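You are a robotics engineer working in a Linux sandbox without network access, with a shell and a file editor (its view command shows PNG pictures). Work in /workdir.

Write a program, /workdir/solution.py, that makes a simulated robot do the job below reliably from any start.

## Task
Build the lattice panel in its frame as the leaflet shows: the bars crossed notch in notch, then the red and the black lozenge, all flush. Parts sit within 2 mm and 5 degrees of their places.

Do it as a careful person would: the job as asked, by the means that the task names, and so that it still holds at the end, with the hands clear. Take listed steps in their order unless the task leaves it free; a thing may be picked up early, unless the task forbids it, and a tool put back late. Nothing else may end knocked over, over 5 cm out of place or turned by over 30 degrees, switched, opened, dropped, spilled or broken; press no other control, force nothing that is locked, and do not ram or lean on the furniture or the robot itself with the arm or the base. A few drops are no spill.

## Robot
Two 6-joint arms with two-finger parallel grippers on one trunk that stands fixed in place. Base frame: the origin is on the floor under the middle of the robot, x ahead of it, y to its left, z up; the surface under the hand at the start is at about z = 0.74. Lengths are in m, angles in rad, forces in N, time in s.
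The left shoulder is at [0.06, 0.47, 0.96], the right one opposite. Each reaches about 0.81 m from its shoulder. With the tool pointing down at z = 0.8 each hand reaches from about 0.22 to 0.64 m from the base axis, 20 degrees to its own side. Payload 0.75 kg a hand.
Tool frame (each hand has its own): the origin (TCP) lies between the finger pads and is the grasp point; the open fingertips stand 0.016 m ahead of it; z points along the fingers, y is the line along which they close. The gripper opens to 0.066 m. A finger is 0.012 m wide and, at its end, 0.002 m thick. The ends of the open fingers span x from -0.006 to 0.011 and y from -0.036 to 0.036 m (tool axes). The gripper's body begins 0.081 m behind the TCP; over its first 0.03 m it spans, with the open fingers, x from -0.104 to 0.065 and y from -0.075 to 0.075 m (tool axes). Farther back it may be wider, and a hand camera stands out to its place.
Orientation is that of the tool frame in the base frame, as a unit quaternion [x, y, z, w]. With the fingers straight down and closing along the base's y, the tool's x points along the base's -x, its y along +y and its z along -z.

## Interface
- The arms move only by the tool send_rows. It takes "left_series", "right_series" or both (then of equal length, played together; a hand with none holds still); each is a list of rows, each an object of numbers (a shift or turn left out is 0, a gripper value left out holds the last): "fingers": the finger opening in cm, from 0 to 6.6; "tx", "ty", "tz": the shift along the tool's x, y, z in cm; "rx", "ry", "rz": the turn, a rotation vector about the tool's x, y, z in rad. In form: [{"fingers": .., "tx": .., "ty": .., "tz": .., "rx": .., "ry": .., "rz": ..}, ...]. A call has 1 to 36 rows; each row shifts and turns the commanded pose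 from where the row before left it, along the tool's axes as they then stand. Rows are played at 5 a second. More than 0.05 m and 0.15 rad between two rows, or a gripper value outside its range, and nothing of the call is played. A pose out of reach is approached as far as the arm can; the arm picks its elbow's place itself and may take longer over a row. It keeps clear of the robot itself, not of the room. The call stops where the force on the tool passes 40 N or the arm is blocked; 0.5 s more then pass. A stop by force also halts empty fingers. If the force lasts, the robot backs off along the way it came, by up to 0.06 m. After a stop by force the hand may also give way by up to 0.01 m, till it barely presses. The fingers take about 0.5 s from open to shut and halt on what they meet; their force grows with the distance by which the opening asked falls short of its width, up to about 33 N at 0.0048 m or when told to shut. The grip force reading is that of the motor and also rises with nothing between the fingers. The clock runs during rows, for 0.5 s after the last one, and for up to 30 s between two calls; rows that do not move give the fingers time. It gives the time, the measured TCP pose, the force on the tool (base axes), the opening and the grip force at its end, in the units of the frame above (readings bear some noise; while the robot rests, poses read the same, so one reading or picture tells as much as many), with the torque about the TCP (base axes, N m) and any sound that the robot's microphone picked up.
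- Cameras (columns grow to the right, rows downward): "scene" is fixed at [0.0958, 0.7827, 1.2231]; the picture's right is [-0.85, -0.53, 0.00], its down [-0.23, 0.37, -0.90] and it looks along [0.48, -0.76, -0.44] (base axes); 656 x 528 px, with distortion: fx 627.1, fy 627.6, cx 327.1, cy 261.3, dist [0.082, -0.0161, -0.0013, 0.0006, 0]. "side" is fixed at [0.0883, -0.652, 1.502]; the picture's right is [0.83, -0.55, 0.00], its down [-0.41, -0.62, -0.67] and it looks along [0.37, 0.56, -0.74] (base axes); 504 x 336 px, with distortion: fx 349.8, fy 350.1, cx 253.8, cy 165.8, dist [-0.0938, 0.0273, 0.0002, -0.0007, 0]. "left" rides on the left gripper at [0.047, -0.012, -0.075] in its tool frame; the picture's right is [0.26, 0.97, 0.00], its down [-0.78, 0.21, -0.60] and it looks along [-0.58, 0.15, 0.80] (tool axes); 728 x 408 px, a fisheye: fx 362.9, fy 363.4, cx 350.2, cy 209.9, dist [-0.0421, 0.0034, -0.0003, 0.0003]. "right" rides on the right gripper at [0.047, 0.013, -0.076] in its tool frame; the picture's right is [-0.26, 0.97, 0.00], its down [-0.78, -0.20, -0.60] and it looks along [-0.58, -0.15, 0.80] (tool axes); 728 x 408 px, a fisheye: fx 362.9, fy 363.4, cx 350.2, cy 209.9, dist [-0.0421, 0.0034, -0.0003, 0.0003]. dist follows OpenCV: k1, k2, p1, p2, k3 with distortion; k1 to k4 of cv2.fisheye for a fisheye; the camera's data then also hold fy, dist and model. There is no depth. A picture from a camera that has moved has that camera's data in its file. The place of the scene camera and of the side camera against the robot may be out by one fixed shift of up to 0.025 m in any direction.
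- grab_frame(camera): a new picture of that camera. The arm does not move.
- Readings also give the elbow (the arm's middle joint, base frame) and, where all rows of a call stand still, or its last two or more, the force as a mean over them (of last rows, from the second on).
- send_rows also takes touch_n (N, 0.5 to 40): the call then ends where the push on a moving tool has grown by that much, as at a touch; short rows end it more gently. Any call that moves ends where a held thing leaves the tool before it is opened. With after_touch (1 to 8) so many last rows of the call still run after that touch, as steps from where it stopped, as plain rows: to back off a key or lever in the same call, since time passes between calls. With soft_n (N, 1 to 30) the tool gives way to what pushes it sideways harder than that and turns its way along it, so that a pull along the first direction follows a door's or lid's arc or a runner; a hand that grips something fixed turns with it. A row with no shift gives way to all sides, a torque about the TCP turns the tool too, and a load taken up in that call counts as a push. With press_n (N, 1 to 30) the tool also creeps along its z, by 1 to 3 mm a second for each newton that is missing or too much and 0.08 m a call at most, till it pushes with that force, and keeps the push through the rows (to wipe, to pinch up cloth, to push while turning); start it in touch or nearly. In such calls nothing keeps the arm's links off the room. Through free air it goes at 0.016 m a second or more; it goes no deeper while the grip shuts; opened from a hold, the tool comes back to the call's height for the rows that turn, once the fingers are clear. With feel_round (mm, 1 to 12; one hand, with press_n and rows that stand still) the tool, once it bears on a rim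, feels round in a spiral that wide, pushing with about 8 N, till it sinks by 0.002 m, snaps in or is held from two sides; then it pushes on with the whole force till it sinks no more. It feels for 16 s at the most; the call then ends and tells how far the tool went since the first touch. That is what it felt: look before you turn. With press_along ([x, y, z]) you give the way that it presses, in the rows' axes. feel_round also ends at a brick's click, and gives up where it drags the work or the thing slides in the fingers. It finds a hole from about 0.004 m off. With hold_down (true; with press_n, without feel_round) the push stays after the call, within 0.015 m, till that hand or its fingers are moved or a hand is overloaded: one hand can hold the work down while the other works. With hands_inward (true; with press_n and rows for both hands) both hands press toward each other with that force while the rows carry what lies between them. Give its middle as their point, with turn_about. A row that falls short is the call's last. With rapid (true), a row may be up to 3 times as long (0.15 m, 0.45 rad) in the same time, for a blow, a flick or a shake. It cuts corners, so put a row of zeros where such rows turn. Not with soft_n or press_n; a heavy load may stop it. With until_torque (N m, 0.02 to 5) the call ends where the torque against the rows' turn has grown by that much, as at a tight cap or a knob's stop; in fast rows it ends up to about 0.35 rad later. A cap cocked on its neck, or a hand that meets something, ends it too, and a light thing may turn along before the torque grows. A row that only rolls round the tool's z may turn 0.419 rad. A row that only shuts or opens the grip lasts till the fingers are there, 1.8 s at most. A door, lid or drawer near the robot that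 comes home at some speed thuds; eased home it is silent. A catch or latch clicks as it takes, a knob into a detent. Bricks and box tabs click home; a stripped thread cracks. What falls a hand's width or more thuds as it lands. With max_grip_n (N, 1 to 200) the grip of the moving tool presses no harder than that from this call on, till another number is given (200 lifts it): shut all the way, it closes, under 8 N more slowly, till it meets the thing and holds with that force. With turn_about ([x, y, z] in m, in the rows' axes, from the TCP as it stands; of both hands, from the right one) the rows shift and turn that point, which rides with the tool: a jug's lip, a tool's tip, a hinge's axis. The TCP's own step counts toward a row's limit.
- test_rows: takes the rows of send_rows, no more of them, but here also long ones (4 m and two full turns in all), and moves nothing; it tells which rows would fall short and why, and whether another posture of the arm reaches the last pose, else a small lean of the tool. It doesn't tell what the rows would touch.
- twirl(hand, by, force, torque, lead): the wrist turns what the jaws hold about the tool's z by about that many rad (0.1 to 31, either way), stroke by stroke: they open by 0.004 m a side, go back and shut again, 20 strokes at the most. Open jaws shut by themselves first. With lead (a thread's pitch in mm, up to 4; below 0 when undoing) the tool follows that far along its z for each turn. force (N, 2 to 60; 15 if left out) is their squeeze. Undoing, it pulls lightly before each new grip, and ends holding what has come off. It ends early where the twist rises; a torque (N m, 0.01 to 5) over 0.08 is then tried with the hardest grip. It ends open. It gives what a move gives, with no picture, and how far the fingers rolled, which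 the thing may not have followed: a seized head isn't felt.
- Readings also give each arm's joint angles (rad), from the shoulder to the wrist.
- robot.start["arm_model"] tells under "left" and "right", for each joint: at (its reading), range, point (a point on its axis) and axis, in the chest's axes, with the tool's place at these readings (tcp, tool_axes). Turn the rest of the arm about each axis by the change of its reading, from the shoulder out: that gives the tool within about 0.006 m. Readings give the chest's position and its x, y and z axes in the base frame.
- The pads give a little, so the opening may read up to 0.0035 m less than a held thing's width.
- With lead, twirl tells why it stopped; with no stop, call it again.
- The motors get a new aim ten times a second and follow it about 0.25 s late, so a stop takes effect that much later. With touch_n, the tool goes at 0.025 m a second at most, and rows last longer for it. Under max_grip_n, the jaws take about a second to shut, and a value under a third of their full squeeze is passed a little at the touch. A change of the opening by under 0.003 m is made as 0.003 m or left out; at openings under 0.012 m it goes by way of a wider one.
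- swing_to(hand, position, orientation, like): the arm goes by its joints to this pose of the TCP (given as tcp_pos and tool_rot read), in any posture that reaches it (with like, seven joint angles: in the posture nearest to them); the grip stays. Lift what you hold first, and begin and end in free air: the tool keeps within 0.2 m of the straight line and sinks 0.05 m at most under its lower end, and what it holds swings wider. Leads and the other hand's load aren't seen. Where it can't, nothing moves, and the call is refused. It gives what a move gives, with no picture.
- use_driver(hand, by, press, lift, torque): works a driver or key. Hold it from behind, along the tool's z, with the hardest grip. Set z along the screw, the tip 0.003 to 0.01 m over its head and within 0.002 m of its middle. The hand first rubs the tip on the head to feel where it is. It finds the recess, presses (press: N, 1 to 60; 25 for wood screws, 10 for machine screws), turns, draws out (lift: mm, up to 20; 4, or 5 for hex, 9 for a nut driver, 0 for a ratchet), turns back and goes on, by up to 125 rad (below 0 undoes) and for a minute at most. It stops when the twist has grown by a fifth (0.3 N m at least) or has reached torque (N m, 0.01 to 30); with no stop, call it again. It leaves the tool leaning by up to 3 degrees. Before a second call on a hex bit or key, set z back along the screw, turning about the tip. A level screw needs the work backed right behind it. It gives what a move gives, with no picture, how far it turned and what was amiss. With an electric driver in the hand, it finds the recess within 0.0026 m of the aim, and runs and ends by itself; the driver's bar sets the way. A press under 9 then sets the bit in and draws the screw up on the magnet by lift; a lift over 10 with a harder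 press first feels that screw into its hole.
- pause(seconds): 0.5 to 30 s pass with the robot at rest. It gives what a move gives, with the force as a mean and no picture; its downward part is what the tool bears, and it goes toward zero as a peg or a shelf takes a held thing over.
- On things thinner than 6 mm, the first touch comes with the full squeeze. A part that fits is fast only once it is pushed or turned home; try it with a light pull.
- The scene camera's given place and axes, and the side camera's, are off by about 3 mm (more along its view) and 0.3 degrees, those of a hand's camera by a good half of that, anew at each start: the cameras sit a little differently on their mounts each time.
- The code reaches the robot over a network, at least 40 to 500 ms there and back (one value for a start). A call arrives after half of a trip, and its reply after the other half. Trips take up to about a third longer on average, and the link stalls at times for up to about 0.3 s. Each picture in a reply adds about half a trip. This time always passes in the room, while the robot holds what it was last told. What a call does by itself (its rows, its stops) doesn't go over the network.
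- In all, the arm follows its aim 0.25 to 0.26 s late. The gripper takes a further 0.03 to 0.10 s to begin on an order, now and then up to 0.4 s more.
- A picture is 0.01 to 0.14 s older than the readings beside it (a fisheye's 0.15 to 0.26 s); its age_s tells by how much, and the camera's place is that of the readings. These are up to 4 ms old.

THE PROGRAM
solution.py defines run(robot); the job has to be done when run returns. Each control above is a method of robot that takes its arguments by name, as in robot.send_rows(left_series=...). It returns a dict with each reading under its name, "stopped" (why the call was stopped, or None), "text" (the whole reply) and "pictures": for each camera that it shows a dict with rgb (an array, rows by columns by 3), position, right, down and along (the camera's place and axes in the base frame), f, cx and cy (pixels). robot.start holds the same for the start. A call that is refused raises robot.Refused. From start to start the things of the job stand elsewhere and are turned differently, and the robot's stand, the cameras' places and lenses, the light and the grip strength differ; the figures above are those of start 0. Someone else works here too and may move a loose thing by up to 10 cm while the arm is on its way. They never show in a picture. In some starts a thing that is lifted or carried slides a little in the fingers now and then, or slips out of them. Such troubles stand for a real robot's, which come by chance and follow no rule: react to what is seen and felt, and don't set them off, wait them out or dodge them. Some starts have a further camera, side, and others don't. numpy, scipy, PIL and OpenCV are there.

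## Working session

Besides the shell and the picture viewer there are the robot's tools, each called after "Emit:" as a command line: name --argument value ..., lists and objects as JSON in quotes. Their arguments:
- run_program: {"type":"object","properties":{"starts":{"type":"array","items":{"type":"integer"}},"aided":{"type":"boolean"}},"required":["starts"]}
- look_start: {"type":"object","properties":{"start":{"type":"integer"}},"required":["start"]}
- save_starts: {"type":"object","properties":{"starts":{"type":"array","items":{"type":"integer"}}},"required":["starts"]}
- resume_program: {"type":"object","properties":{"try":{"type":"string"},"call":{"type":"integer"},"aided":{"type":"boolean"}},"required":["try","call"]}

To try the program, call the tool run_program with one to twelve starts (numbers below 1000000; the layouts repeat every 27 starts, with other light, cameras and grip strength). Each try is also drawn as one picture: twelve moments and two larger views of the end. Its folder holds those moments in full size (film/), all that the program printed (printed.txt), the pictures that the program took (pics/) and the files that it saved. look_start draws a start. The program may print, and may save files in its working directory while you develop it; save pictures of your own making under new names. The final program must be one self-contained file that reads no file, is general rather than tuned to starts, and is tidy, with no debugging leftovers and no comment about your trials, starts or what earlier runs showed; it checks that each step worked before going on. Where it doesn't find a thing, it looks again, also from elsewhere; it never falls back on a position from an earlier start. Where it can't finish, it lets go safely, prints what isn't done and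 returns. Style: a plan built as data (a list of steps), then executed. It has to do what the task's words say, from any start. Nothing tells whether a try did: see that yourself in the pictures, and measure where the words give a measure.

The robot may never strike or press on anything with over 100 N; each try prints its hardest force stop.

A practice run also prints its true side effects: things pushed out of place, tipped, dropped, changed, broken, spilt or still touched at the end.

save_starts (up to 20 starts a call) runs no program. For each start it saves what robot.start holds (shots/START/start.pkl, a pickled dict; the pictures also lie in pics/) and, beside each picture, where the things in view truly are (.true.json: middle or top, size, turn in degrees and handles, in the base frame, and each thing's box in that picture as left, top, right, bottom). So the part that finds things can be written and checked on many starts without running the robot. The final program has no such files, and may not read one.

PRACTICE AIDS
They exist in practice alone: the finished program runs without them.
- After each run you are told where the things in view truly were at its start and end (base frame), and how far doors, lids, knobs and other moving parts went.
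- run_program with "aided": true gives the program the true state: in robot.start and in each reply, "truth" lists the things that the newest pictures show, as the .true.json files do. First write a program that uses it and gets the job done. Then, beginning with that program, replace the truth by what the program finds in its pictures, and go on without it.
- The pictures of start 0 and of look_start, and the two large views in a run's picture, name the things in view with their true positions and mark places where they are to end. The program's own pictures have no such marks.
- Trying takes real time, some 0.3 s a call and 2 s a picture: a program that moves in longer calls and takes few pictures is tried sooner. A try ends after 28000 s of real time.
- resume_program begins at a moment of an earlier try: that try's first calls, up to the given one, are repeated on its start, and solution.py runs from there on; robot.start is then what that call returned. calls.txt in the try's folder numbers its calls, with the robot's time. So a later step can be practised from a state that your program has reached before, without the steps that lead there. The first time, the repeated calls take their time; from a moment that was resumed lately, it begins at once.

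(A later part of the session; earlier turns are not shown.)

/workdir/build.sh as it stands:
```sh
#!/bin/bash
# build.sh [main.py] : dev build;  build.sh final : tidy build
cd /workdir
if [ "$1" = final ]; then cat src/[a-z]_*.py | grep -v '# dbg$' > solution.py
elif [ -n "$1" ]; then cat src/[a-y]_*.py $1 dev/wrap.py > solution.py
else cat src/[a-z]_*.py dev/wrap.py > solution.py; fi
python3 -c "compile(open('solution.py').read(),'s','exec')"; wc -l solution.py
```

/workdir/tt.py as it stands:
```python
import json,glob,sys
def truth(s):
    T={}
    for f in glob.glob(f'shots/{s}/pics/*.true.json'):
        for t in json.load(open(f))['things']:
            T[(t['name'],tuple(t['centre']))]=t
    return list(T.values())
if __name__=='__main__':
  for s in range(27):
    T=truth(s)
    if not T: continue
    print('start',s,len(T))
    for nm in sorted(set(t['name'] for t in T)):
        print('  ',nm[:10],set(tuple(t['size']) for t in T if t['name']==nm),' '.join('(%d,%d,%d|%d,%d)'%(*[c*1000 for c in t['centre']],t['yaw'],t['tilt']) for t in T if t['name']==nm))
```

```bash
cd /workdir && cat > dev/u11.py <<'E'
from lib import *
rows=[]
for s in sorted(map(int,os.listdir('shots'))):
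    if s<400: continue
    r=[s]
    for h in ('left','right'):
        im=cv2.imread(f'shots/{s}/pics/000_{h}.png')[...,::-1].astype(np.float32);g=cv2.GaussianBlur(im,(0,0),1.5);L=np.log(g+8)
        rg,gb=L[...,0]-L[...,1],L[...,1]-L[...,2];blue=(rg+gb<-.15)&(g.max(2)>70)
        noise=np.median(abs(im-cv2.GaussianBlur(im,(0,0),1))[blue])
        grad=np.percentile(abs(cv2.Laplacian(cv2.GaussianBlur(im[...,1],(0,0),.7),-1)),99.5)/np.percentile(abs(cv2.Laplacian(cv2.GaussianBlur(im[...,1],(0,0),2),-1)),99.5)
        r+=[np.median(g[blue][:,2]),100*(im.min(2)>250).mean(),np.median(rg[blue]),np.median(gb[blue]),noise,grad]
    rows.append(r)
A=np.array(rows);np.set_printoptions(precision=2,suppress=True,linewidth=200)
print('median',np.median(A,0));print(A[A[:,0]==1045])
for name,key in dict(bright_l=-A[:,1],bright_r=-A[:,7],white=-(A[:,2]+A[:,8]),dark=np.minimum(A[:,1],A[:,7]),warm=-np.maximum(A[:,3]+A[:,4],A[:,9]+A[:,10]),cool=np.minimum(A[:,3]+A[:,4],A[:,9]+A[:,10]),noisy=-np.maximum(A[:,5],A[:,11]),blur=np.minimum(A[:,6],A[:,12])).items():
    print(name);print(A[np.argsort(key)[:4]])
E
./r dev/u11.py
```

```text
median [461.5  155.44   0.04  -0.09  -0.16   0.74   3.42 128.99   0.15  -0.1   -0.18   0.73   3.88]
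[[1045.    186.76    9.52   -0.08   -0.11    0.65    4.55  163.24    1.86   -0.11   -0.13    0.64    5.01]]
bright_l
[[402.   211.98   8.33  -0.14  -0.17   0.85   4.26 184.03   5.93  -0.13  -0.17   1.36   2.99]
 [468.   209.73  16.94  -0.1   -0.16   1.03   3.7  130.16   0.    -0.09  -0.17   0.44   3.26]
 [412.   197.37   8.89  -0.14  -0.22   1.23   4.03 140.62   0.44  -0.1   -0.21   0.8    3.97]
 [466.   195.21   2.95  -0.14  -0.18   0.62   3.27 149.39   0.    -0.05  -0.16   0.48   2.8 ]]
bright_r
[[402.   211.98   8.33  -0.14  -0.17   0.85   4.26 184.03   5.93  -0.13  -0.17   1.36   2.99]
 [493.   150.28   0.    -0.06  -0.12   0.71   3.52 178.47   9.93  -0.08  -0.14   0.6    3.75]
 [403.   147.54   0.    -0.11  -0.1    1.3    4.29 172.98   7.99  -0.08  -0.14   0.85   5.25]
 [498.   170.76   4.16  -0.07  -0.16   1.19   2.83 172.45   4.41  -0.07  -0.18   1.26   3.75]]
white
[[490.   184.9   19.04  -0.12  -0.24   0.82   4.39 148.24   4.34  -0.13  -0.22   0.92   4.37]
 [470.   187.94  14.64  -0.11  -0.18   0.82   3.89 154.48   6.92  -0.08  -0.18   0.81   5.25]
 [472.   191.1   13.3   -0.1   -0.19   0.82   3.35 171.26   4.92  -0.1   -0.22   0.48   3.94]
 [468.   209.73  16.94  -0.1   -0.16   1.03   3.7  130.16   0.    -0.09  -0.17   0.44   3.26]]
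dark
[[421.   118.9    0.    -0.06  -0.11   1.13   3.46  88.78   0.    -0.16  -0.16   1.13   4.24]
 [475.   134.66   0.    -0.05  -0.14   1.25   2.97  92.28   0.    -0.09  -0.16   0.77   4.11]
 [469.   137.35   0.01  -0.1   -0.16   1.34   4.06  93.5    0.    -0.12  -0.18   0.49   4.95]
 [445.   122.6    0.    -0.08  -0.11   0.78   4.23  95.12   0.    -0.08  -0.11   0.43   4.6 ]]
warm
[[406.   140.41   0.09  -0.07  -0.11   1.38   4.42 131.3    0.    -0.08  -0.09   0.46   3.43]
 [482.   156.83   9.99  -0.05  -0.12   0.59   2.67 123.39   0.16  -0.04  -0.12   0.57   4.14]
 [474.   132.75   0.36  -0.07  -0.09   1.24   3.2  116.14   0.    -0.08  -0.11   0.76   2.93]
 [461.   167.11   0.39  -0.07  -0.13   0.59   2.73 127.52   0.02  -0.04  -0.13   0.55   4.15]]
cool
[[ 408.    138.35    0.     -0.1    -0.12    0.47    3.11  113.27    0.     -0.2    -0.23    1.09    3.15]
 [1029.    107.64    0.     -0.11   -0.23    1.11    2.3   133.62    0.     -0.14   -0.28    0.54    3.65]
 [ 420.    162.03    1.4    -0.18   -0.22    0.67    2.63  111.83    0.     -0.13   -0.19    1.17    3.4 ]
 [ 456.    160.84    0.51   -0.09   -0.2     0.58    2.83  166.65    5.66   -0.14   -0.26    1.39    3.07]]
noisy
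[[489.   165.92   0.17  -0.1   -0.16   1.41   3.56 138.31   0.82  -0.11  -0.2    1.01   4.28]
 [456.   160.84   0.51  -0.09  -0.2    0.58   2.83 166.65   5.66  -0.14  -0.26   1.39   3.07]
 [414.   176.45   1.83  -0.09  -0.18   1.39   3.15 152.97   0.    -0.08  -0.18   0.57   2.79]
 [431.   192.94   5.33  -0.08  -0.17   0.66   3.49 155.17   0.34  -0.1   -0.19   1.38   3.55]]
blur
[[ 450.    141.01    0.     -0.11   -0.18    0.62    2.28  126.61    0.     -0.13   -0.22    0.83    5.12]
 [1029.    107.64    0.     -0.11   -0.23    1.11    2.3   133.62    0.     -0.14   -0.28    0.54    3.65]
 [ 451.    156.97    0.01   -0.12   -0.2     0.53    2.37  136.75    0.02   -0.11   -0.21    0.75    3.69]
 [1028.    166.31    0.     -0.09   -0.2     0.7     2.41  125.91    0.46   -0.14   -0.26    0.49    2.78]]
```

```bash
cd /workdir && ./build.sh && wc -l solution.py && md5sum solution.py dev/final_037.py && diff -r src /tmp/src_037
```

```text
2197 solution.py
2197 solution.py
c1fdaa47ce1d3f2778ed3443596cd5f9  solution.py
d03f0547cf9d244adae41640ecce396d  dev/final_037.py
diff -r src/b_vision.py /tmp/src_037/b_vision.py
140,142c140,141
<         """Log brightness and the red-green and green-blue log ratios, without the camera's cast. Burnt-out white has none."""
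<         rgb = cv2.GaussianBlur(self.rgb.astype(np.float32), (0, 0), 0.9)
<         logs = np.log(rgb + 8) - self.cast.astype(np.float32) * ramp(rgb.min(2, keepdims=True), 235, 175)
---
>         """Log brightness and the red-green and green-blue log ratios, without the camera's cast."""
>         logs = np.log(cv2.GaussianBlur(self.rgb.astype(np.float32), (0, 0), 0.9) + 8) - self.cast.astype(np.float32)
diff -r src/e_bench.py /tmp/src_037/e_bench.py
9,10c9
< LEAST_MATCH = {"bar": 0.45, "red": 0.5, "black": 0.5}
< SURE_BAR_MATCH, SURE_BAR_OUTLINE = 0.66, 0.63   # either score tells a bar from the board's edge
---
> LEAST_MATCH = {"bar": 0.66, "red": 0.5, "black": 0.5}
125c124
<             for match, rough in self.candidates(views, kind, [part.place for part in unmoved if part.kind == kind]):
---
>             for rough in self.candidates(views, kind, [part.place for part in unmoved if part.kind == kind]):
127c126
<                 if near and self.lacking(kind) > 0:
---
>                 if near:
130,133c129,131
<                     outline, part = recognise(near, level_guesses(kind, rough, floor))
<                     if kind != "bar" or match > SURE_BAR_MATCH or (outline > SURE_BAR_OUTLINE and floor != PANEL):
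<                         self.loose.append(part)
<                         (in_slots if mounted else on_table).append((part.shape, part.pose))
---
>                     part = recognise(near, level_guesses(kind, rough, floor))[1]
>                     self.loose.append(part)
>                     (in_slots if mounted else on_table).append((part.shape, part.pose))
139c137
<         """Matches and places for parts of a kind: first the sure ones, last those where one was looked for in vain."""
---
>         """The likeliest places of the lacking parts of a kind: first the sure ones, last those where one was looked for in vain."""
145c143
<         found = [(match, place) for match, place in found if match > LEAST_MATCH[kind] and place[0, 3] < 0.825
---
>         found = [place for score, place in found if score > LEAST_MATCH[kind] and place[0, 3] < 0.825
147,148c145,146
<         found.sort(key=lambda option: not apart(option[1], [part.place for part in self.astray]))
<         return [(1.0, place) for place in sure] + found
---
>         found.sort(key=lambda place: not apart(place, [part.place for part in self.astray]))
>         return (sure + found)[:self.lacking(kind)]
```

Emit:
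run_program --starts '[1045,402,468,490,470,472,412,493,403,482,421,475]' --aided true

```text
start 1045: the program ran to its end; ended at 988 s after 500 calls; force stops 0; side effects: none; picture: runs/046_start1045/film.png
truly, at the start (base frame, m): lattice frame middle [0.497, 0.047, 0.752], turned 5.0 degrees; notched lattice bar middle [0.495, 0.42, 0.756], turned 1.0 degrees; notched lattice bar middle [0.495, 0.386, 0.756], turned 1.0 degrees; notched lattice bar middle [0.496, 0.352, 0.756], turned 1.0 degrees; notched lattice bar middle [0.533, 0.522, 0.75], turned -154.0 degrees; notched lattice bar middle [0.497, 0.284, 0.756], turned 1.0 degrees; notched lattice bar middle [0.498, 0.25, 0.756], turned 1.0 degrees; red lacquered slat middle [0.341, -0.218, 0.749], turned 58.0 degrees; red lacquered slat middle [0.697, -0.19, 0.749], turned 13.0 degrees; red lacquered slat middle [0.562, -0.233, 0.755], turned 0.0 degrees; red lacquered slat middle [0.472, -0.441, 0.749], turned 122.0 degrees; black lacquered slat middle [0.486, -0.12, 0.743], turned 179.0 degrees; black lacquered slat middle [0.355, -0.288, 0.749], turned -151.0 degrees; black lacquered slat middle [0.741, -0.348, 0.749], turned 146.0 degrees; black lacquered slat middle [0.36, -0.376, 0.749], turned -111.0 degrees; black lacquered slat middle [0.562, -0.165, 0.755], turned 0.0 degrees
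truly, at the end (base frame, m): 
The panel is built.
real 1935 cpu 62 calls 500

start 402: the program ran to its end; ended at 927 s after 474 calls; force stops 0; side effects: none; picture: runs/046_start402/film.png
truly, at the start (base frame, m): lattice frame middle [0.538, -0.03, 0.752], turned -90.0 degrees; notched lattice bar middle [0.562, 0.337, 0.756], turned 9.0 degrees; notched lattice bar middle [0.568, 0.303, 0.756], turned 9.0 degrees; notched lattice bar middle [0.574, 0.27, 0.756], turned 9.0 degrees; notched lattice bar middle [0.579, 0.236, 0.756], turned 9.0 degrees; notched lattice bar middle [0.585, 0.203, 0.756], turned 9.0 degrees; notched lattice bar middle [0.59, 0.169, 0.756], turned 9.0 degrees; red lacquered slat middle [0.358, -0.14, 0.749], turned 24.0 degrees; red lacquered slat middle [0.669, -0.254, 0.749], turned 12.0 degrees; red lacquered slat middle [0.606, -0.516, 0.749], turned 115.0 degrees; red lacquered slat middle [0.661, -0.302, 0.749], turned -4.0 degrees; black lacquered slat middle [0.458, -0.265, 0.755], turned 0.0 degrees; black lacquered slat middle [0.537, -0.23, 0.749], turned -177.0 degrees; black lacquered slat middle [0.375, -0.362, 0.749], turned 47.0 degrees; black lacquered slat middle [0.421, -0.551, 0.749], turned 36.0 degrees; black lacquered slat middle [0.657, -0.396, 0.749], turned 141.0 degrees
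truly, at the end (base frame, m): 
The panel is built.
real 1903 cpu 58 calls 474

start 468: the program ran to its end; ended at 1125 s after 612 calls; force stops 0; side effects: none; picture: runs/046_start468/film.png
truly, at the start (base frame, m): lattice frame middle [0.5, 0.14, 0.752], turned -80.0 degrees; notched lattice bar middle [0.512, 0.543, 0.756], turned -13.0 degrees; notched lattice bar middle [0.504, 0.51, 0.756], turned -13.0 degrees; notched lattice bar middle [0.497, 0.477, 0.756], turned -13.0 degrees; notched lattice bar middle [0.489, 0.444, 0.756], turned -13.0 degrees; notched lattice bar middle [0.482, 0.411, 0.756], turned -13.0 degrees; notched lattice bar middle [0.474, 0.378, 0.756], turned -13.0 degrees; red lacquered slat middle [0.592, -0.11, 0.749], turned -45.0 degrees; red lacquered slat middle [0.311, -0.186, 0.749], turned -58.0 degrees; red lacquered slat middle [0.512, -0.133, 0.755], turned 0.0 degrees; red lacquered slat middle [0.675, -0.209, 0.749], turned 32.0 degrees; black lacquered slat middle [0.408, -0.065, 0.755], turned 0.0 degrees; black lacquered slat middle [0.385, -0.318, 0.749], turned 10.0 degrees; black lacquered slat middle [0.582, -0.213, 0.749], turned -114.0 degrees; black lacquered slat middle [0.454, -0.329, 0.749], turned -91.0 degrees; black lacquered slat middle [0.352, -0.274, 0.749], turned 178.0 degrees
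truly, at the end (base frame, m): 
The panel is built.
real 2148 cpu 71 calls 612

start 490: the program ran to its end; ended at 950 s after 487 calls; force stops 0; side effects: none; picture: runs/046_start490/film.png
truly, at the start (base frame, m): lattice frame middle [0.475, -0.01, 0.752], turned -90.0 degrees; notched lattice bar middle [0.414, 0.379, 0.756], turned 4.0 degrees; notched lattice bar middle [0.416, 0.345, 0.756], turned 4.0 degrees; notched lattice bar middle [0.418, 0.311, 0.756], turned 4.0 degrees; notched lattice bar middle [0.47, 0.465, 0.75], turned -16.0 degrees; notched lattice bar middle [0.423, 0.243, 0.756], turned 4.0 degrees; notched lattice bar middle [0.425, 0.209, 0.756], turned 4.0 degrees; red lacquered slat middle [0.369, -0.179, 0.749], turned -13.0 degrees; red lacquered slat middle [0.408, -0.351, 0.755], turned 0.0 degrees; red lacquered slat middle [0.623, -0.197, 0.749], turned 162.0 degrees; red lacquered slat middle [0.602, -0.299, 0.749], turned -136.0 degrees; black lacquered slat middle [0.414, -0.474, 0.749], turned -51.0 degrees; black lacquered slat middle [0.408, -0.283, 0.755], turned 0.0 degrees; black lacquered slat middle [0.408, -0.317, 0.755], turned 0.0 degrees; black lacquered slat middle [0.642, -0.464, 0.749], turned 43.0 degrees; black lacquered slat middle [0.657, -0.277, 0.749], turned 79.0 degrees
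truly, at the end (base frame, m): 
The panel is built.
real 1873 cpu 60 calls 487

start 470: the program ran to its end; ended at 847 s after 473 calls; force stops 0; side effects: none; picture: runs/046_start470/film.png
truly, at the start (base frame, m): 
truly, at the end (base frame, m): lattice frame middle [0.457, 0.059, 0.752], turned -177.0 degrees; notched lattice bar middle [0.457, 0.058, 0.754], turned 3.0 degrees; notched lattice bar middle [0.454, 0.117, 0.754], turned 3.0 degrees; notched lattice bar middle [0.46, 0.001, 0.754], turned 3.0 degrees; notched lattice bar middle [0.457, 0.059, 0.754], turned -87.0 degrees; notched lattice bar middle [0.515, 0.062, 0.754], turned -87.0 degrees; notched lattice bar middle [0.399, 0.055, 0.754], turned -87.0 degrees; red lacquered slat middle [0.487, 0.031, 0.753], turned 48.0 degrees; red lacquered slat middle [0.484, 0.09, 0.753], turned 138.0 degrees; red lacquered slat middle [0.426, 0.086, 0.753], turned 48.0 degrees; red lacquered slat middle [0.43, 0.028, 0.753], turned -42.0 degrees; black lacquered slat middle [0.543, 0.092, 0.753], turned 138.0 degrees; black lacquered slat middle [0.545, 0.035, 0.753], turned 48.0 degrees; black lacquered slat middle [0.481, 0.148, 0.753], turned -42.0 degrees; black lacquered slat middle [0.424, 0.144, 0.753], turned -132.0 degrees; black lacquered slat middle [0.372, 0.025, 0.753], turned -42.0 degrees
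The panel is built.
real 1804 cpu 58 calls 473

start 472: the program ran to its end; ended at 831 s after 451 calls; force stops 0; side effects: none; picture: runs/046_start472/film.png
truly, at the start (base frame, m): 
truly, at the end (base frame, m): lattice frame middle [0.413, 0.011, 0.752], turned 96.0 degrees; notched lattice bar middle [0.413, 0.011, 0.754], turned 6.0 degrees; notched lattice bar middle [0.407, 0.069, 0.754], turned 6.0 degrees; notched lattice bar middle [0.419, -0.047, 0.754], turned 6.0 degrees; notched lattice bar middle [0.355, 0.005, 0.754], turned -85.0 degrees; notched lattice bar middle [0.413, 0.011, 0.754], turned -84.0 degrees; notched lattice bar middle [0.471, 0.017, 0.754], turned -84.0 degrees; red lacquered slat middle [0.387, -0.021, 0.753], turned -39.0 degrees; red lacquered slat middle [0.382, 0.037, 0.753], turned 51.0 degrees; red lacquered slat middle [0.439, 0.043, 0.753], turned 141.0 degrees; red lacquered slat middle [0.445, -0.015, 0.753], turned 50.0 degrees; black lacquered slat middle [0.329, -0.027, 0.753], turned 140.0 degrees; black lacquered slat middle [0.393, -0.078, 0.753], turned -39.0 degrees; black lacquered slat middle [0.497, 0.048, 0.753], turned 141.0 degrees; black lacquered slat middle [0.451, -0.073, 0.753], turned 51.0 degrees; black lacquered slat middle [0.433, 0.1, 0.753], turned -40.0 degrees
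The panel is built.
real 1692 cpu 56 calls 451

start 412: the program ran to its end; ended at 1017 s after 486 calls; force stops 0; side effects: none; picture: runs/046_start412/film.png
truly, at the start (base frame, m): lattice frame middle [0.487, 0.007, 0.752], turned -90.0 degrees; notched lattice bar middle [0.415, 0.366, 0.756], turned -10.0 degrees; notched lattice bar middle [0.409, 0.333, 0.756], turned -10.0 degrees; notched lattice bar middle [0.404, 0.299, 0.756], turned -10.0 degrees; notched lattice bar middle [0.398, 0.265, 0.756], turned -10.0 degrees; notched lattice bar middle [0.392, 0.232, 0.756], turned -10.0 degrees; notched lattice bar middle [0.387, 0.198, 0.756], turned -10.0 degrees; red lacquered slat middle [0.301, -0.354, 0.749], turned 106.0 degrees; red lacquered slat middle [0.656, -0.175, 0.749], turned -89.0 degrees; red lacquered slat middle [0.512, -0.283, 0.755], turned 0.0 degrees; red lacquered slat middle [0.512, -0.385, 0.755], turned 0.0 degrees; black lacquered slat middle [0.473, -0.485, 0.749], turned 127.0 degrees; black lacquered slat middle [0.291, -0.136, 0.749], turned -60.0 degrees; black lacquered slat middle [0.303, -0.251, 0.749], turned 25.0 degrees; black lacquered slat middle [0.377, -0.455, 0.749], turned 140.0 degrees; black lacquered slat middle [0.617, -0.4, 0.749], turned -44.0 degrees
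truly, at the end (base frame, m): 
bring the frame within reach: the hand missed the frame's rail
The panel is built.
real 1891 cpu 71 calls 486

start 493: the program ran to its end; ended at 866 s after 464 calls; force stops 0; side effects: none; picture: runs/046_start493/film.png
truly, at the start (base frame, m): lattice frame middle [0.487, 0.007, 0.752], turned -90.0 degrees; notched lattice bar middle [0.415, 0.366, 0.756], turned -10.0 degrees; notched lattice bar middle [0.409, 0.332, 0.756], turned -10.0 degrees; notched lattice bar middle [0.404, 0.299, 0.756], turned -10.0 degrees; notched lattice bar middle [0.398, 0.265, 0.756], turned -10.0 degrees; notched lattice bar middle [0.392, 0.232, 0.756], turned -10.0 degrees; notched lattice bar middle [0.387, 0.198, 0.756], turned -10.0 degrees; red lacquered slat middle [0.301, -0.354, 0.749], turned 106.0 degrees; red lacquered slat middle [0.656, -0.175, 0.749], turned -89.0 degrees; red lacquered slat middle [0.512, -0.283, 0.755], turned 0.0 degrees; red lacquered slat middle [0.512, -0.385, 0.755], turned 0.0 degrees; black lacquered slat middle [0.473, -0.485, 0.749], turned 127.0 degrees; black lacquered slat middle [0.291, -0.136, 0.749], turned -60.0 degrees; black lacquered slat middle [0.303, -0.251, 0.749], turned 25.0 degrees; black lacquered slat middle [0.377, -0.455, 0.749], turned 140.0 degrees; black lacquered slat middle [0.617, -0.4, 0.749], turned -44.0 degrees
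truly, at the end (base frame, m): lattice frame middle [0.472, 0.013, 0.752], turned -90.0 degrees; notched lattice bar middle [0.473, 0.071, 0.754], turned 0.0 degrees; notched lattice bar middle [0.472, 0.013, 0.754], turned 0.0 degrees; notched lattice bar middle [0.472, -0.045, 0.754], turned 180.0 degrees; notched lattice bar middle [0.415, 0.013, 0.754], turned -90.0 degrees; notched lattice bar middle [0.472, 0.013, 0.754], turned -90.0 degrees; notched lattice bar middle [0.53, 0.013, 0.754], turned -90.0 degrees; red lacquered slat middle [0.501, -0.016, 0.753], turned -135.0 degrees; red lacquered slat middle [0.444, 0.042, 0.753], turned -135.0 degrees; red lacquered slat middle [0.444, -0.016, 0.753], turned -46.0 degrees; red lacquered slat middle [0.501, 0.042, 0.753], turned 135.0 degrees; black lacquered slat middle [0.443, -0.074, 0.753], turned 135.0 degrees; black lacquered slat middle [0.386, 0.042, 0.753], turned -136.0 degrees; black lacquered slat middle [0.386, -0.016, 0.753], turned -45.0 degrees; black lacquered slat middle [0.501, -0.074, 0.753], turned -135.0 degrees; black lacquered slat middle [0.502, 0.099, 0.753], turned 135.0 degrees
The panel is built.
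real 1810 cpu 58 calls 464

start 403: the program ran to its end; ended at 913 s after 505 calls; force stops 0; side effects: none; picture: runs/046_start403/film.png
truly, at the start (base frame, m): lattice frame middle [0.483, 0.106, 0.752], turned -92.0 degrees; notched lattice bar middle [0.538, 0.491, 0.756], turned -28.0 degrees; notched lattice bar middle [0.522, 0.461, 0.756], turned -28.0 degrees; notched lattice bar middle [0.506, 0.43, 0.756], turned -28.0 degrees; notched lattice bar middle [0.491, 0.4, 0.756], turned -28.0 degrees; notched lattice bar middle [0.475, 0.37, 0.756], turned -28.0 degrees; notched lattice bar middle [0.459, 0.34, 0.756], turned -28.0 degrees; red lacquered slat middle [0.627, -0.085, 0.749], turned -168.0 degrees; red lacquered slat middle [0.408, -0.251, 0.755], turned 0.0 degrees; red lacquered slat middle [0.393, -0.404, 0.749], turned -173.0 degrees; red lacquered slat middle [0.512, -0.285, 0.755], turned 0.0 degrees; black lacquered slat middle [0.408, -0.115, 0.755], turned 0.0 degrees; black lacquered slat middle [0.393, -0.072, 0.749], turned -158.0 degrees; black lacquered slat middle [0.29, 0.038, 0.749], turned -77.0 degrees; black lacquered slat middle [0.597, -0.346, 0.749], turned -99.0 degrees; black lacquered slat middle [0.3, -0.161, 0.749], turned -35.0 degrees
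truly, at the end (base frame, m): lattice frame middle [0.465, 0.098, 0.752], turned -94.0 degrees; notched lattice bar middle [0.461, 0.04, 0.754], turned -4.0 degrees; notched lattice bar middle [0.469, 0.156, 0.754], turned -4.0 degrees; notched lattice bar middle [0.465, 0.098, 0.754], turned -4.0 degrees; notched lattice bar middle [0.407, 0.102, 0.754], turned -94.0 degrees; notched lattice bar middle [0.465, 0.098, 0.754], turned -94.0 degrees; notched lattice bar middle [0.523, 0.094, 0.754], turned -94.0 degrees; red lacquered slat middle [0.438, 0.129, 0.753], turned -139.0 degrees; red lacquered slat middle [0.492, 0.067, 0.753], turned 41.0 degrees; red lacquered slat middle [0.496, 0.124, 0.753], turned -49.0 degrees; red lacquered slat middle [0.434, 0.071, 0.753], turned 131.0 degrees; black lacquered slat middle [0.443, 0.186, 0.753], turned -139.0 degrees; black lacquered slat middle [0.38, 0.133, 0.753], turned -139.0 degrees; black lacquered slat middle [0.554, 0.121, 0.753], turned -48.0 degrees; black lacquered slat middle [0.377, 0.075, 0.753], turned 131.0 degrees; black lacquered slat middle [0.43, 0.013, 0.753], turned -49.0 degrees
The panel is built.
real 1809 cpu 62 calls 505

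start 482: the program ran to its end; ended at 879 s after 469 calls; force stops 0; side effects: none; picture: runs/046_start482/film.png
truly, at the start (base frame, m): lattice frame middle [0.494, -0.064, 0.752], turned 92.0 degrees; notched lattice bar middle [0.478, 0.299, 0.756], turned -10.0 degrees; notched lattice bar middle [0.472, 0.266, 0.756], turned -10.0 degrees; notched lattice bar middle [0.467, 0.232, 0.756], turned -10.0 degrees; notched lattice bar middle [0.461, 0.199, 0.756], turned -10.0 degrees; notched lattice bar middle [0.455, 0.165, 0.756], turned -10.0 degrees; notched lattice bar middle [0.528, 0.451, 0.75], turned -9.0 degrees; red lacquered slat middle [0.408, -0.299, 0.755], turned 0.0 degrees; red lacquered slat middle [0.408, -0.401, 0.755], turned 0.0 degrees; red lacquered slat middle [0.568, -0.23, 0.749], turned 172.0 degrees; red lacquered slat middle [0.682, -0.501, 0.749], turned -149.0 degrees; black lacquered slat middle [0.633, -0.447, 0.749], turned -168.0 degrees; black lacquered slat middle [0.3, -0.33, 0.749], turned -53.0 degrees; black lacquered slat middle [0.351, -0.529, 0.749], turned -179.0 degrees; black lacquered slat middle [0.522, -0.501, 0.749], turned -23.0 degrees; black lacquered slat middle [0.705, -0.395, 0.749], turned 15.0 degrees
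truly, at the end (base frame, m): 
The panel is built.
real 1740 cpu 59 calls 469

start 421: the program ran to its end; ended at 1029 s after 496 calls; force stops 0; side effects: none; picture: runs/046_start421/film.png
truly, at the start (base frame, m): 
truly, at the end (base frame, m): 
The panel is built.
real 2078 cpu 59 calls 496

start 475: the program ran to its end; ended at 958 s after 514 calls; force stops 0; side effects: none; picture: runs/046_start475/film.png
truly, at the start (base frame, m): 
truly, at the end (base frame, m): 
The panel is built.
real 1929 cpu 57 calls 514
```

```bash
cd /workdir && ./r dev/ev.py '046*' 2>&1 | tail -40; ./r dev/h1.py '046*' 2>&1 | tail -40; ls runs | tail -30
```

```text
046_start1045 15 seen; oldest 495 of 500 max xy 1.6 z -0.0 yaw 1 tilt 0 frame moved 16 mm -1 deg missing [10, 13, 16]
046_start402 15 seen; oldest 468 of 474 max xy 1.0 z -0.0 yaw 1 tilt 0 frame moved 22 mm 0 deg missing [11, 14, 15]
046_start403 15 seen; oldest 505 of 505 max xy 1.2 z -0.0 yaw 1 tilt 0 frame moved 20 mm -2 deg missing [11, 14, 15]
046_start412 15 seen; oldest 481 of 486 max xy 0.7 z -0.0 yaw 1 tilt 0 frame moved 55 mm 1 deg missing [10, 16, 17]
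046_start421 15 seen; oldest 490 of 496 max xy 0.9 z 0.5 yaw 1 tilt 0 frame moved 81 mm 3 deg missing [10, 13, 15]
046_start468 15 seen; oldest 606 of 612 max xy 1.3 z -0.0 yaw 1 tilt 0 frame moved 9 mm 1 deg missing [10, 13, 15]
046_start470 15 seen; oldest 473 of 473 max xy 1.0 z -0.0 yaw 0 tilt 0 frame moved 7 mm -1 deg missing [12, 15, 17]
046_start472 15 seen; oldest 451 of 451 max xy 1.1 z -0.0 yaw 1 tilt 0 frame moved 1 mm 0 deg missing [14, 16, 17]
046_start475 15 seen; oldest 508 of 514 max xy 1.4 z -0.0 yaw 1 tilt 0 frame moved 81 mm -0 deg missing [12, 13, 16]
046_start482 15 seen; oldest 463 of 469 max xy 1.4 z -0.0 yaw 1 tilt 0 frame moved 21 mm -4 deg missing [11, 15, 16]
046_start490 15 seen; oldest 481 of 487 max xy 1.6 z -0.0 yaw 1 tilt 0 frame moved 6 mm -1 deg missing [12, 13, 14]
046_start493 15 seen; oldest 464 of 464 max xy 1.4 z -0.0 yaw 1 tilt 0 frame moved 16 mm 0 deg missing [10, 14, 16]
  273: Pr-1/35 79 h91 D h87 Pl-1/15 74 h86 I9 h84 25 13 5 1 s1 [83 -0.4 -0.3] 
  400: Pr4/30 56 h84 I14 h86 23 11 6 1 s-1 [79 -0.2 -0.4] 
046_start412 DRAG !!48 the hand missed the frame's rail!! 
  89: Pl12/20 89 h96 I0 h100 25 13 9 s2 -0 [68 -0.1 -0.1] 
  421: Pr1/0 76 h86 I15 h86 25 18 25 15 5 5 s3 s-0 [76 -0.5 -0.0] 
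  462: Pr-1/5 75 h100 I17 h100 25 17 10 s4 3 s1 s-2 [76 0.6 0.4]
046_start421 Pr-1/0 69 h79 D h79 DRAG 
  125: Pl12/20 91 h100 I3 h96 24 15 9 s1 -1 [66 0.0 0.2] 
  461: Pr6/5 56 h91 I17 h91 23 16 11 s6 2 s1 [77 -0.3 0.3] DRAG
046_start468 DRAG 
  95: Pl12/0 82 h100 I2 h45 D h99 Pl-12/0 81 h100 I2 h51 D h100 Pl-12/0 80 h96 I2 h56 21 13 6 -1 [68 -0.3 -0.2] 
  148: Pl-12/10 85 h100 I3 h78 22 14 5 2 s2 s1 [61 0.0 -0.3] 
046_start470 
  43: Pl-12/15 91 h100 I0 h93 27 13 6 2 s-1 [67 -0.3 -0.2] 
  81: Pl-12/0 91 h100 I2 h98 24 14 5 2 s-1 [72 -0.1 -0.0] 
  139: Pl-17/0 89 h100 I5 h90 23 17 5 1 s-2 [67 -0.1 -0.1] 
  394: Pr1/15 81 h96 I15 h100 27 16 10 s4 3 s2 s-1 [75 0.7 -0.2] 
046_start472 
  43: Pl12/10 82 h98 I0 h92 26 13 6 3 s-1 [66 -0.2 -0.1] 
  100: Pl-12/25 83 h100(-1,-2|-10) Drail h98 Pl-12/30 73 h97 I3 h72 24 17 24 12 4 -1 [66 0.2 0.1] 
  226: Pr-1/5 66 h100 I8 h86 26 14 5 2 s2 s1 [82 0.5 0.5] 
  299: Pr1/0 70 Pr1/5 78 h100 Drail h100 Pl1/0 62 h97 I11 h100 23 13 4 -0 [74 0.3 -0.4] 
  410: Pr-1/20 65 h82 I16 h87 24 12 3 1 s1 [80 -0.6 -0.1] 
046_start475 Pr-1/0 69 h86 D h83 DRAG 
  89: Pl12/0 91 h100 I1 h98 26 14 9 s4 -1 [70 0.3 -0.0] 
  144: Pl12/15 91 h100 I4 h97 22 15 8 4 s2 s1 [66 0.2 -0.2] 
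  164: Pl12/15 91 h100 I5 h88 26 14 8 s6 2 s0 [67 -0.2 -0.2] 
  184: Pr1/10 78 h91 Drail h100 Pl1/10 72 h85(0,-0|5) I6 h82 25 14 9 s5 3 s2 s1 [77 -0.0 -0.1] 
  399: Pr-1/20 62 h97 I14 h100 25 21 26 18 25 18 24 20 I14 h97 25 20 25 20 25 18 25 19 I14 h97 26 13 6 2 s1 [66 -0.4 0.5] 
046_start482 DRAG 
046_start490 
  98: Pl-12/0 88 h95 D h99 Pr12/15 85 h100 I3 h98 24 14 13 s13 s12 I3 h91 24 14 8 4 s1 s-2 [71 -0.2 -0.1] 
  235: Pr1/20 76 h88 I8 h88 24 15 5 3 s2 s-1 [81 0.4 0.4] 
  363: Pr-1/0 67 h92 I13 h94 26 17 23 16 7 3 s1 s-0 [78 0.7 0.5] 
  386: Pr-1/20 37 h25 I14 h86 25 18 23 17 25 16 9 s3 2 s-1 [64 -0.5 1.0] 
  448: Pr-1/5 72 h100 I17 h100 25 17 23 17 24 17 24 19 I17 h94 24 18 23 12 5 -0 [76 -0.4 0.6]
046_start493 DRAG 
  55: Pl12/25 87 h91 I0 h92 25 19 23 18 23 20 22 12 7 1 s1 [68 -0.2 -0.3] 
  83: Pl12/10 84 h89 I1 h80 26 15 6 3 s-1 [65 -0.6 -0.4] 
  266: Pr-1/0 67 h100 D h100 Pl1/20 58 h82 I10 h84 23 14 6 1 s-0 [79 0.6 -0.5] 
036_start280
036_start281
036_start282
036_start283
036_start296
036_start299
037_start1035
037_start1036
037_start1037
037_start1038
037_start1039
037_start1040
037_start1041
037_start1042
037_start1043
037_start1044
037_start1045
037_start1046
046_start1045
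046_start402
046_start403
046_start412
046_start421
046_start468
046_start470
046_start472
046_start475
046_start482
046_start490
046_start493
```

```bash
cd /workdir && cat dev/ev.py; echo ------; cat src/z_main.py; echo -----; grep -n "drag\|home" src/g_skills.py src/e_bench.py src/f_routes.py | head -60
```

```text
from lib import *
# end state by the truth in the log: worst error of each slot's part; and things that moved by themselves
KIND={'notched lattice bar':'bar','red lacquered slat':'red','black lacquered slat':'black'}
def frames(R): return [(i+1,c['out']['truth']) for i,c in enumerate(R.calls) if c.get('out',{}).get('truth')]
if __name__=='__main__':
  for d in sorted(glob.glob('runs/'+sys.argv[1])):
    if not os.path.exists(d+'/log.pkl'): continue
    R=Run(os.path.basename(d));last={};F0=None
    cal=[n for n in R.notes if n['tag']=='cal']
    y=yaw_of(cal[0]['frame']) if cal else 0
    for i,T in frames(R):
        f=[t for t in T if t['name']=='lattice frame']
        if not f: continue
        f=f[0];F=level(*f['centre'][:2],PANEL,y+wrap(f['yaw']*DEG-y,np.pi/2));y=yaw_of(F);F0=F if F0 is None else F0
        for t in T:
            if t['name'] in KIND:
                p=carry(inverse(F),t['centre'])
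                for k,s in enumerate(SLOTS):
                    if s.kind==KIND[t['name']] and norm(p-s.place[:3,3])<.012 and abs(wrap(t['yaw']*DEG-y-yaw_of(s.place),np.pi))<.3:
                        last[k]=(i,(p-s.place[:3,3])/MM,wrap(t['yaw']*DEG-y-yaw_of(s.place),np.pi)/DEG,min(t['tilt'],180-t['tilt']))
    if F0 is None: print(d[5:],'no truth');continue
    print(d[5:],len(last),'seen; oldest',min([v[0] for v in last.values()],default=0),'of',len(R.calls),'max xy %.1f z %.1f yaw %.0f tilt %.0f'%tuple(np.max([(norm(v[1][:2]),v[1][2],abs(v[2]),v[3]) for v in last.values()] or [(0,0,0,0)],0)),'frame moved %.0f mm %.0f deg'%(norm(gap(F,F0)[:2])/MM,gap(F,F0)[5]/DEG),'missing',[k for k in range(18) if k not in last])
------


# ---------------------------------------------------------------- the steps

def look_over(bench):
    """Photographs the table, calibrates both arms on the frame and takes stock."""
    views = []
    for hand in ("right", "left"):
        bench.arms[hand].jump(resting_pose(hand))
    for arm in bench.arms.values():
        own = bench.take_views(arm, TABLE_VIEWS)
        arm.model.cast = colour_cast(own)
        views += [view.calibrate(arm.model) for view in own]
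        views += bench.take_views(arm, FRAME_VIEWS, find_frame(views)[1][:2, 3])
    models, bench.frame, sightings = calibrate(views, {hand: arm.model for hand, arm in bench.arms.items()})
    for hand, arm in bench.arms.items():
        if sum(view.hand == hand for view, *_ in sightings) < 2:
            raise Trouble(f"the {hand} camera does not make out the frame")
    for hand, arm in bench.arms.items():
        arm.model = models[hand]
    note("cal", models={h: vars(models[h]) for h in HANDS}, frame=bench.frame, n=len(sightings))  # dbg
    bench.home = bench.frame
    bench.take_stock(views)


def look_again(bench):
    """Finds the frame and the loose parts anew, from other places than the last time."""
    bench.surveys += 1
    origin = 0.035 * turn(Z * 2.4 * bench.surveys)[:2, 0]
    views = [view for arm in bench.arms.values() for view in bench.take_views(arm, TABLE_VIEWS, origin)]
    rough = find_frame(views)[1]
    rough = level(*rough[:3, 3], yaw_of(bench.frame) + wrap(yaw_of(rough) - yaw_of(bench.frame), np.pi / 2))
    moved = gap(rough, bench.frame)
    if norm(moved[:2]) > 6 * MM or abs(moved[5]) > 3 * DEG:
        bench.frame = rough
    if norm(moved[:2]) > 20 * MM:
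        bench.home = nudged(bench.home, moved)
    for arm in bench.arms.values():
        views += bench.take_views(arm, FRAME_VIEWS[1:3], bench.frame[:2, 3])
        sight_frame(bench, views[-2], arm.held and arm.held.moved(views[-2].tool))
    for lost in bench.astray[::-1]:
        if bench.lacking(lost.kind) < 1 or trace(bench, lost):
            bench.astray.remove(lost)
    bench.take_stock(views)


def get_hold(bench, choose):
    """Gets a part into a hand by the way that choose() names; gives that arm."""
    for _ in range(6):
        take = choose()
        if take is None or not np.isfinite(take.cost):
            raise Trouble("no such part is in sight and within reach")
        if take.grip is None:
            push_clear(bench, take.part)
        elif pick(bench, take):
            return take.arm
    raise Trouble("the part cannot be taken")


def move_frame(bench, shift):
    """Stands aside what is in the way, then shifts the frame."""
    for part in in_the_way(bench, shift):
        arm = get_hold(bench, lambda: best_take(bench, part))
        spots, costs = free_spots(bench, arm.held, [swept_block(bench, shift)])
        set_down(bench, arm, spots, costs + 3 * norm(spots[:, :2, 3] - bench.frame[:2, 3] - shift[:2]))
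    drag_frame(bench, shift)


def bring_within_reach(bench, slots):
    shift = best_shift(bench, slots)
    if shift.any():
        move_frame(bench, shift)


def fill(bench, slot):
    """Fetches a part for the slot and fits it, standing it down for a new grip or the other hand where that helps."""
    for part in [part for part in bench.loose if part.lies_like(slot.moved(bench.frame))]:     # it fell into its place
        bench.loose.remove(part)
        bench.astray.append(part)
        see_home(bench, slot)
    reachable = any(np.isfinite(seat_costs(bench, arm, slot, grips(slot)[0]).min()) for arm in bench.arms.values())
    if slot not in bench.filled and not reachable:
        bring_within_reach(bench, [slot] + [other for other in SLOTS if other is not slot and other not in bench.filled])
    for _ in range(5):
        if slot in bench.filled:
            return
        relay = Relay(bench, slot)
        parts = [part for part in bench.loose if part.kind == slot.kind and (part.flat or part.roll == slot.roll)]
        urgent = [part for part in parts if part.traced or bench.floor_under(part) == PANEL]     # they may lie on something
        arm = get_hold(bench, lambda: min((best_take(bench, part, relay.finish) for part in parts),
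                                          key=lambda take: take.cost - 20 * (take.part in urgent), default=None))
        if arm.held.flat:
            if not np.isfinite(passing_costs(arm, arm.held, inverse(arm.held.place)[None], slot)[0]):
                set_down(bench, arm, *laying_spots(bench, arm.held.moved(arm.tool), slot))
                continue
            arm = hand_over(bench, arm)
        grip = inverse(arm.held.place)[None]
        by_spot = (relay.onward + spot_costs(bench, arm, relay.spots, grip)[..., 0]).min(initial=np.inf)
        if held_seat_costs(bench, arm, slot).min() < by_spot + 1 and insert(bench, arm, slot):
            see_home(bench, slot)
        else:
            relay = Relay(bench, slot)
            set_down(bench, arm, relay.spots, relay.onward + 1.5 * norm(relay.spots[:, :2, 3] - arm.tool[:2, 3]))
    if slot not in bench.filled:
        raise Trouble("the part does not go in")


def put_frame_back(bench):
    shift = 0 * X if bench.home is None else gap(bench.home, bench.frame)[:3] * (1, 1, 0)
    if norm(shift) > 25 * MM:
        shares = [share for share in np.arange(0.9, 0.1, -0.1) if can_shift(bench, share * shift)]
        if shares:
            move_frame(bench, shift * shares[0])


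def withdraw(bench):
    for arm in bench.arms.values():
        bench.travel(arm, resting_pose(arm.hand), OPEN, alone=False)


def lift_hands(bench):
    """Opens a hand that has no proper hold, and lifts both clear."""
    for arm in bench.arms.values():
        if not holds(arm):
            bench.astray += [arm.held.moved(arm.tool)] if arm.held else []
            arm.held = None
            arm.set_fingers(min(OPEN, max(arm.opening + 8 * MM, RELEASE)))
    for arm in bench.arms.values():
        if arm.tool[2, 3] < 0.85:
            arm.glide(raised(arm.tool, 45 * MM))
        arm.jump(bench.cleared(arm, raised(arm.tool, 10 * MM)))


def empty_hands(bench):
    for arm in bench.arms.values():
        if holds(arm):
            spots, costs = free_spots(bench, arm.held)
            set_down(bench, arm, spots, costs + 3 * norm(spots[:, :2, 3] - arm.tool[:2, 3]))


@dataclass
class Step:
    text: str
    action: object
    arguments: tuple = ()


def slot_name(slot):
    name = ("lower bar", "", "upper bar")[slot.roll] if slot.kind == "bar" else NAMES[slot.kind]
    return f"{name} {[other for other in SLOTS if (other.kind, other.roll) == (slot.kind, slot.roll)].index(slot) + 1}"


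PLAN = [Step("look over the table", look_over),
        Step("bring the frame within reach", bring_within_reach, (SLOTS,)),
        *[Step(f"fit {slot_name(slot)}", fill, (slot,)) for slot in SLOTS],
        Step("put the frame back", put_frame_back),
        Step("take the hands away", withdraw)]
LETTING_GO = [Step("lift the hands", lift_hands), Step("put down what they hold", empty_hands)]
GIVING_UP = [*LETTING_GO, PLAN[-2], *LETTING_GO, PLAN[-1]]


def attempt(robot, bench, step, tries=7):
    """Does a step. After any trouble it looks again, puts down what it holds and has another go."""
    for count in range(tries):
        try:
            if count:
                lift_hands(bench)
            if count and bench.home is not None:
                look_again(bench)
                empty_hands(bench)
            note("step", text=step.text)  # dbg
            step.action(bench, *step.arguments)
            return True
        except (Trouble, robot.Refused, ValueError, IndexError) as trouble:     # the last two: a search found nothing
            print(f"{step.text}: {trouble}")
            note("trouble", text=str(trouble))  # dbg
            if isinstance(trouble, (ValueError, IndexError)): print(__import__("traceback").format_exc()[-700:])  # dbg
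    return False


def run(robot):
    bench = Bench({hand: Arm(robot, hand) for hand in HANDS})
    for index, step in enumerate(PLAN):
        if not attempt(robot, bench, step):
            print("Not done: " + ", ".join(left.text for left in PLAN[index:-1]))
            for last in GIVING_UP:
                attempt(robot, bench, last, 1)
            return
    print("The panel is built.")
-----
src/g_skills.py:343:def see_home(bench, slot):
src/g_skills.py:403:def drag_frame(bench, shift):
src/g_skills.py:408:    note("drag", hand=arm.hand, shift=shift, grip=grip, frame=bench.frame)  # dbg
src/g_skills.py:424:    note("dragged", lag=lag, miss=gap(arm.tool, goal))  # dbg
src/e_bench.py:42:        self.frame = self.home = None
```

```bash
cd /workdir && ls runs/046_start421; grep -n -i "drag\|frame" runs/046_start421/printed.txt | head -40; echo; grep -n -i "drag\|frame" runs/046_start412/printed.txt | head -30
```

```text
calls.txt
film
film.png
log.pkl
pics
printed.txt
solution.py

1:bring the frame within reach: the hand missed the frame's rail
```

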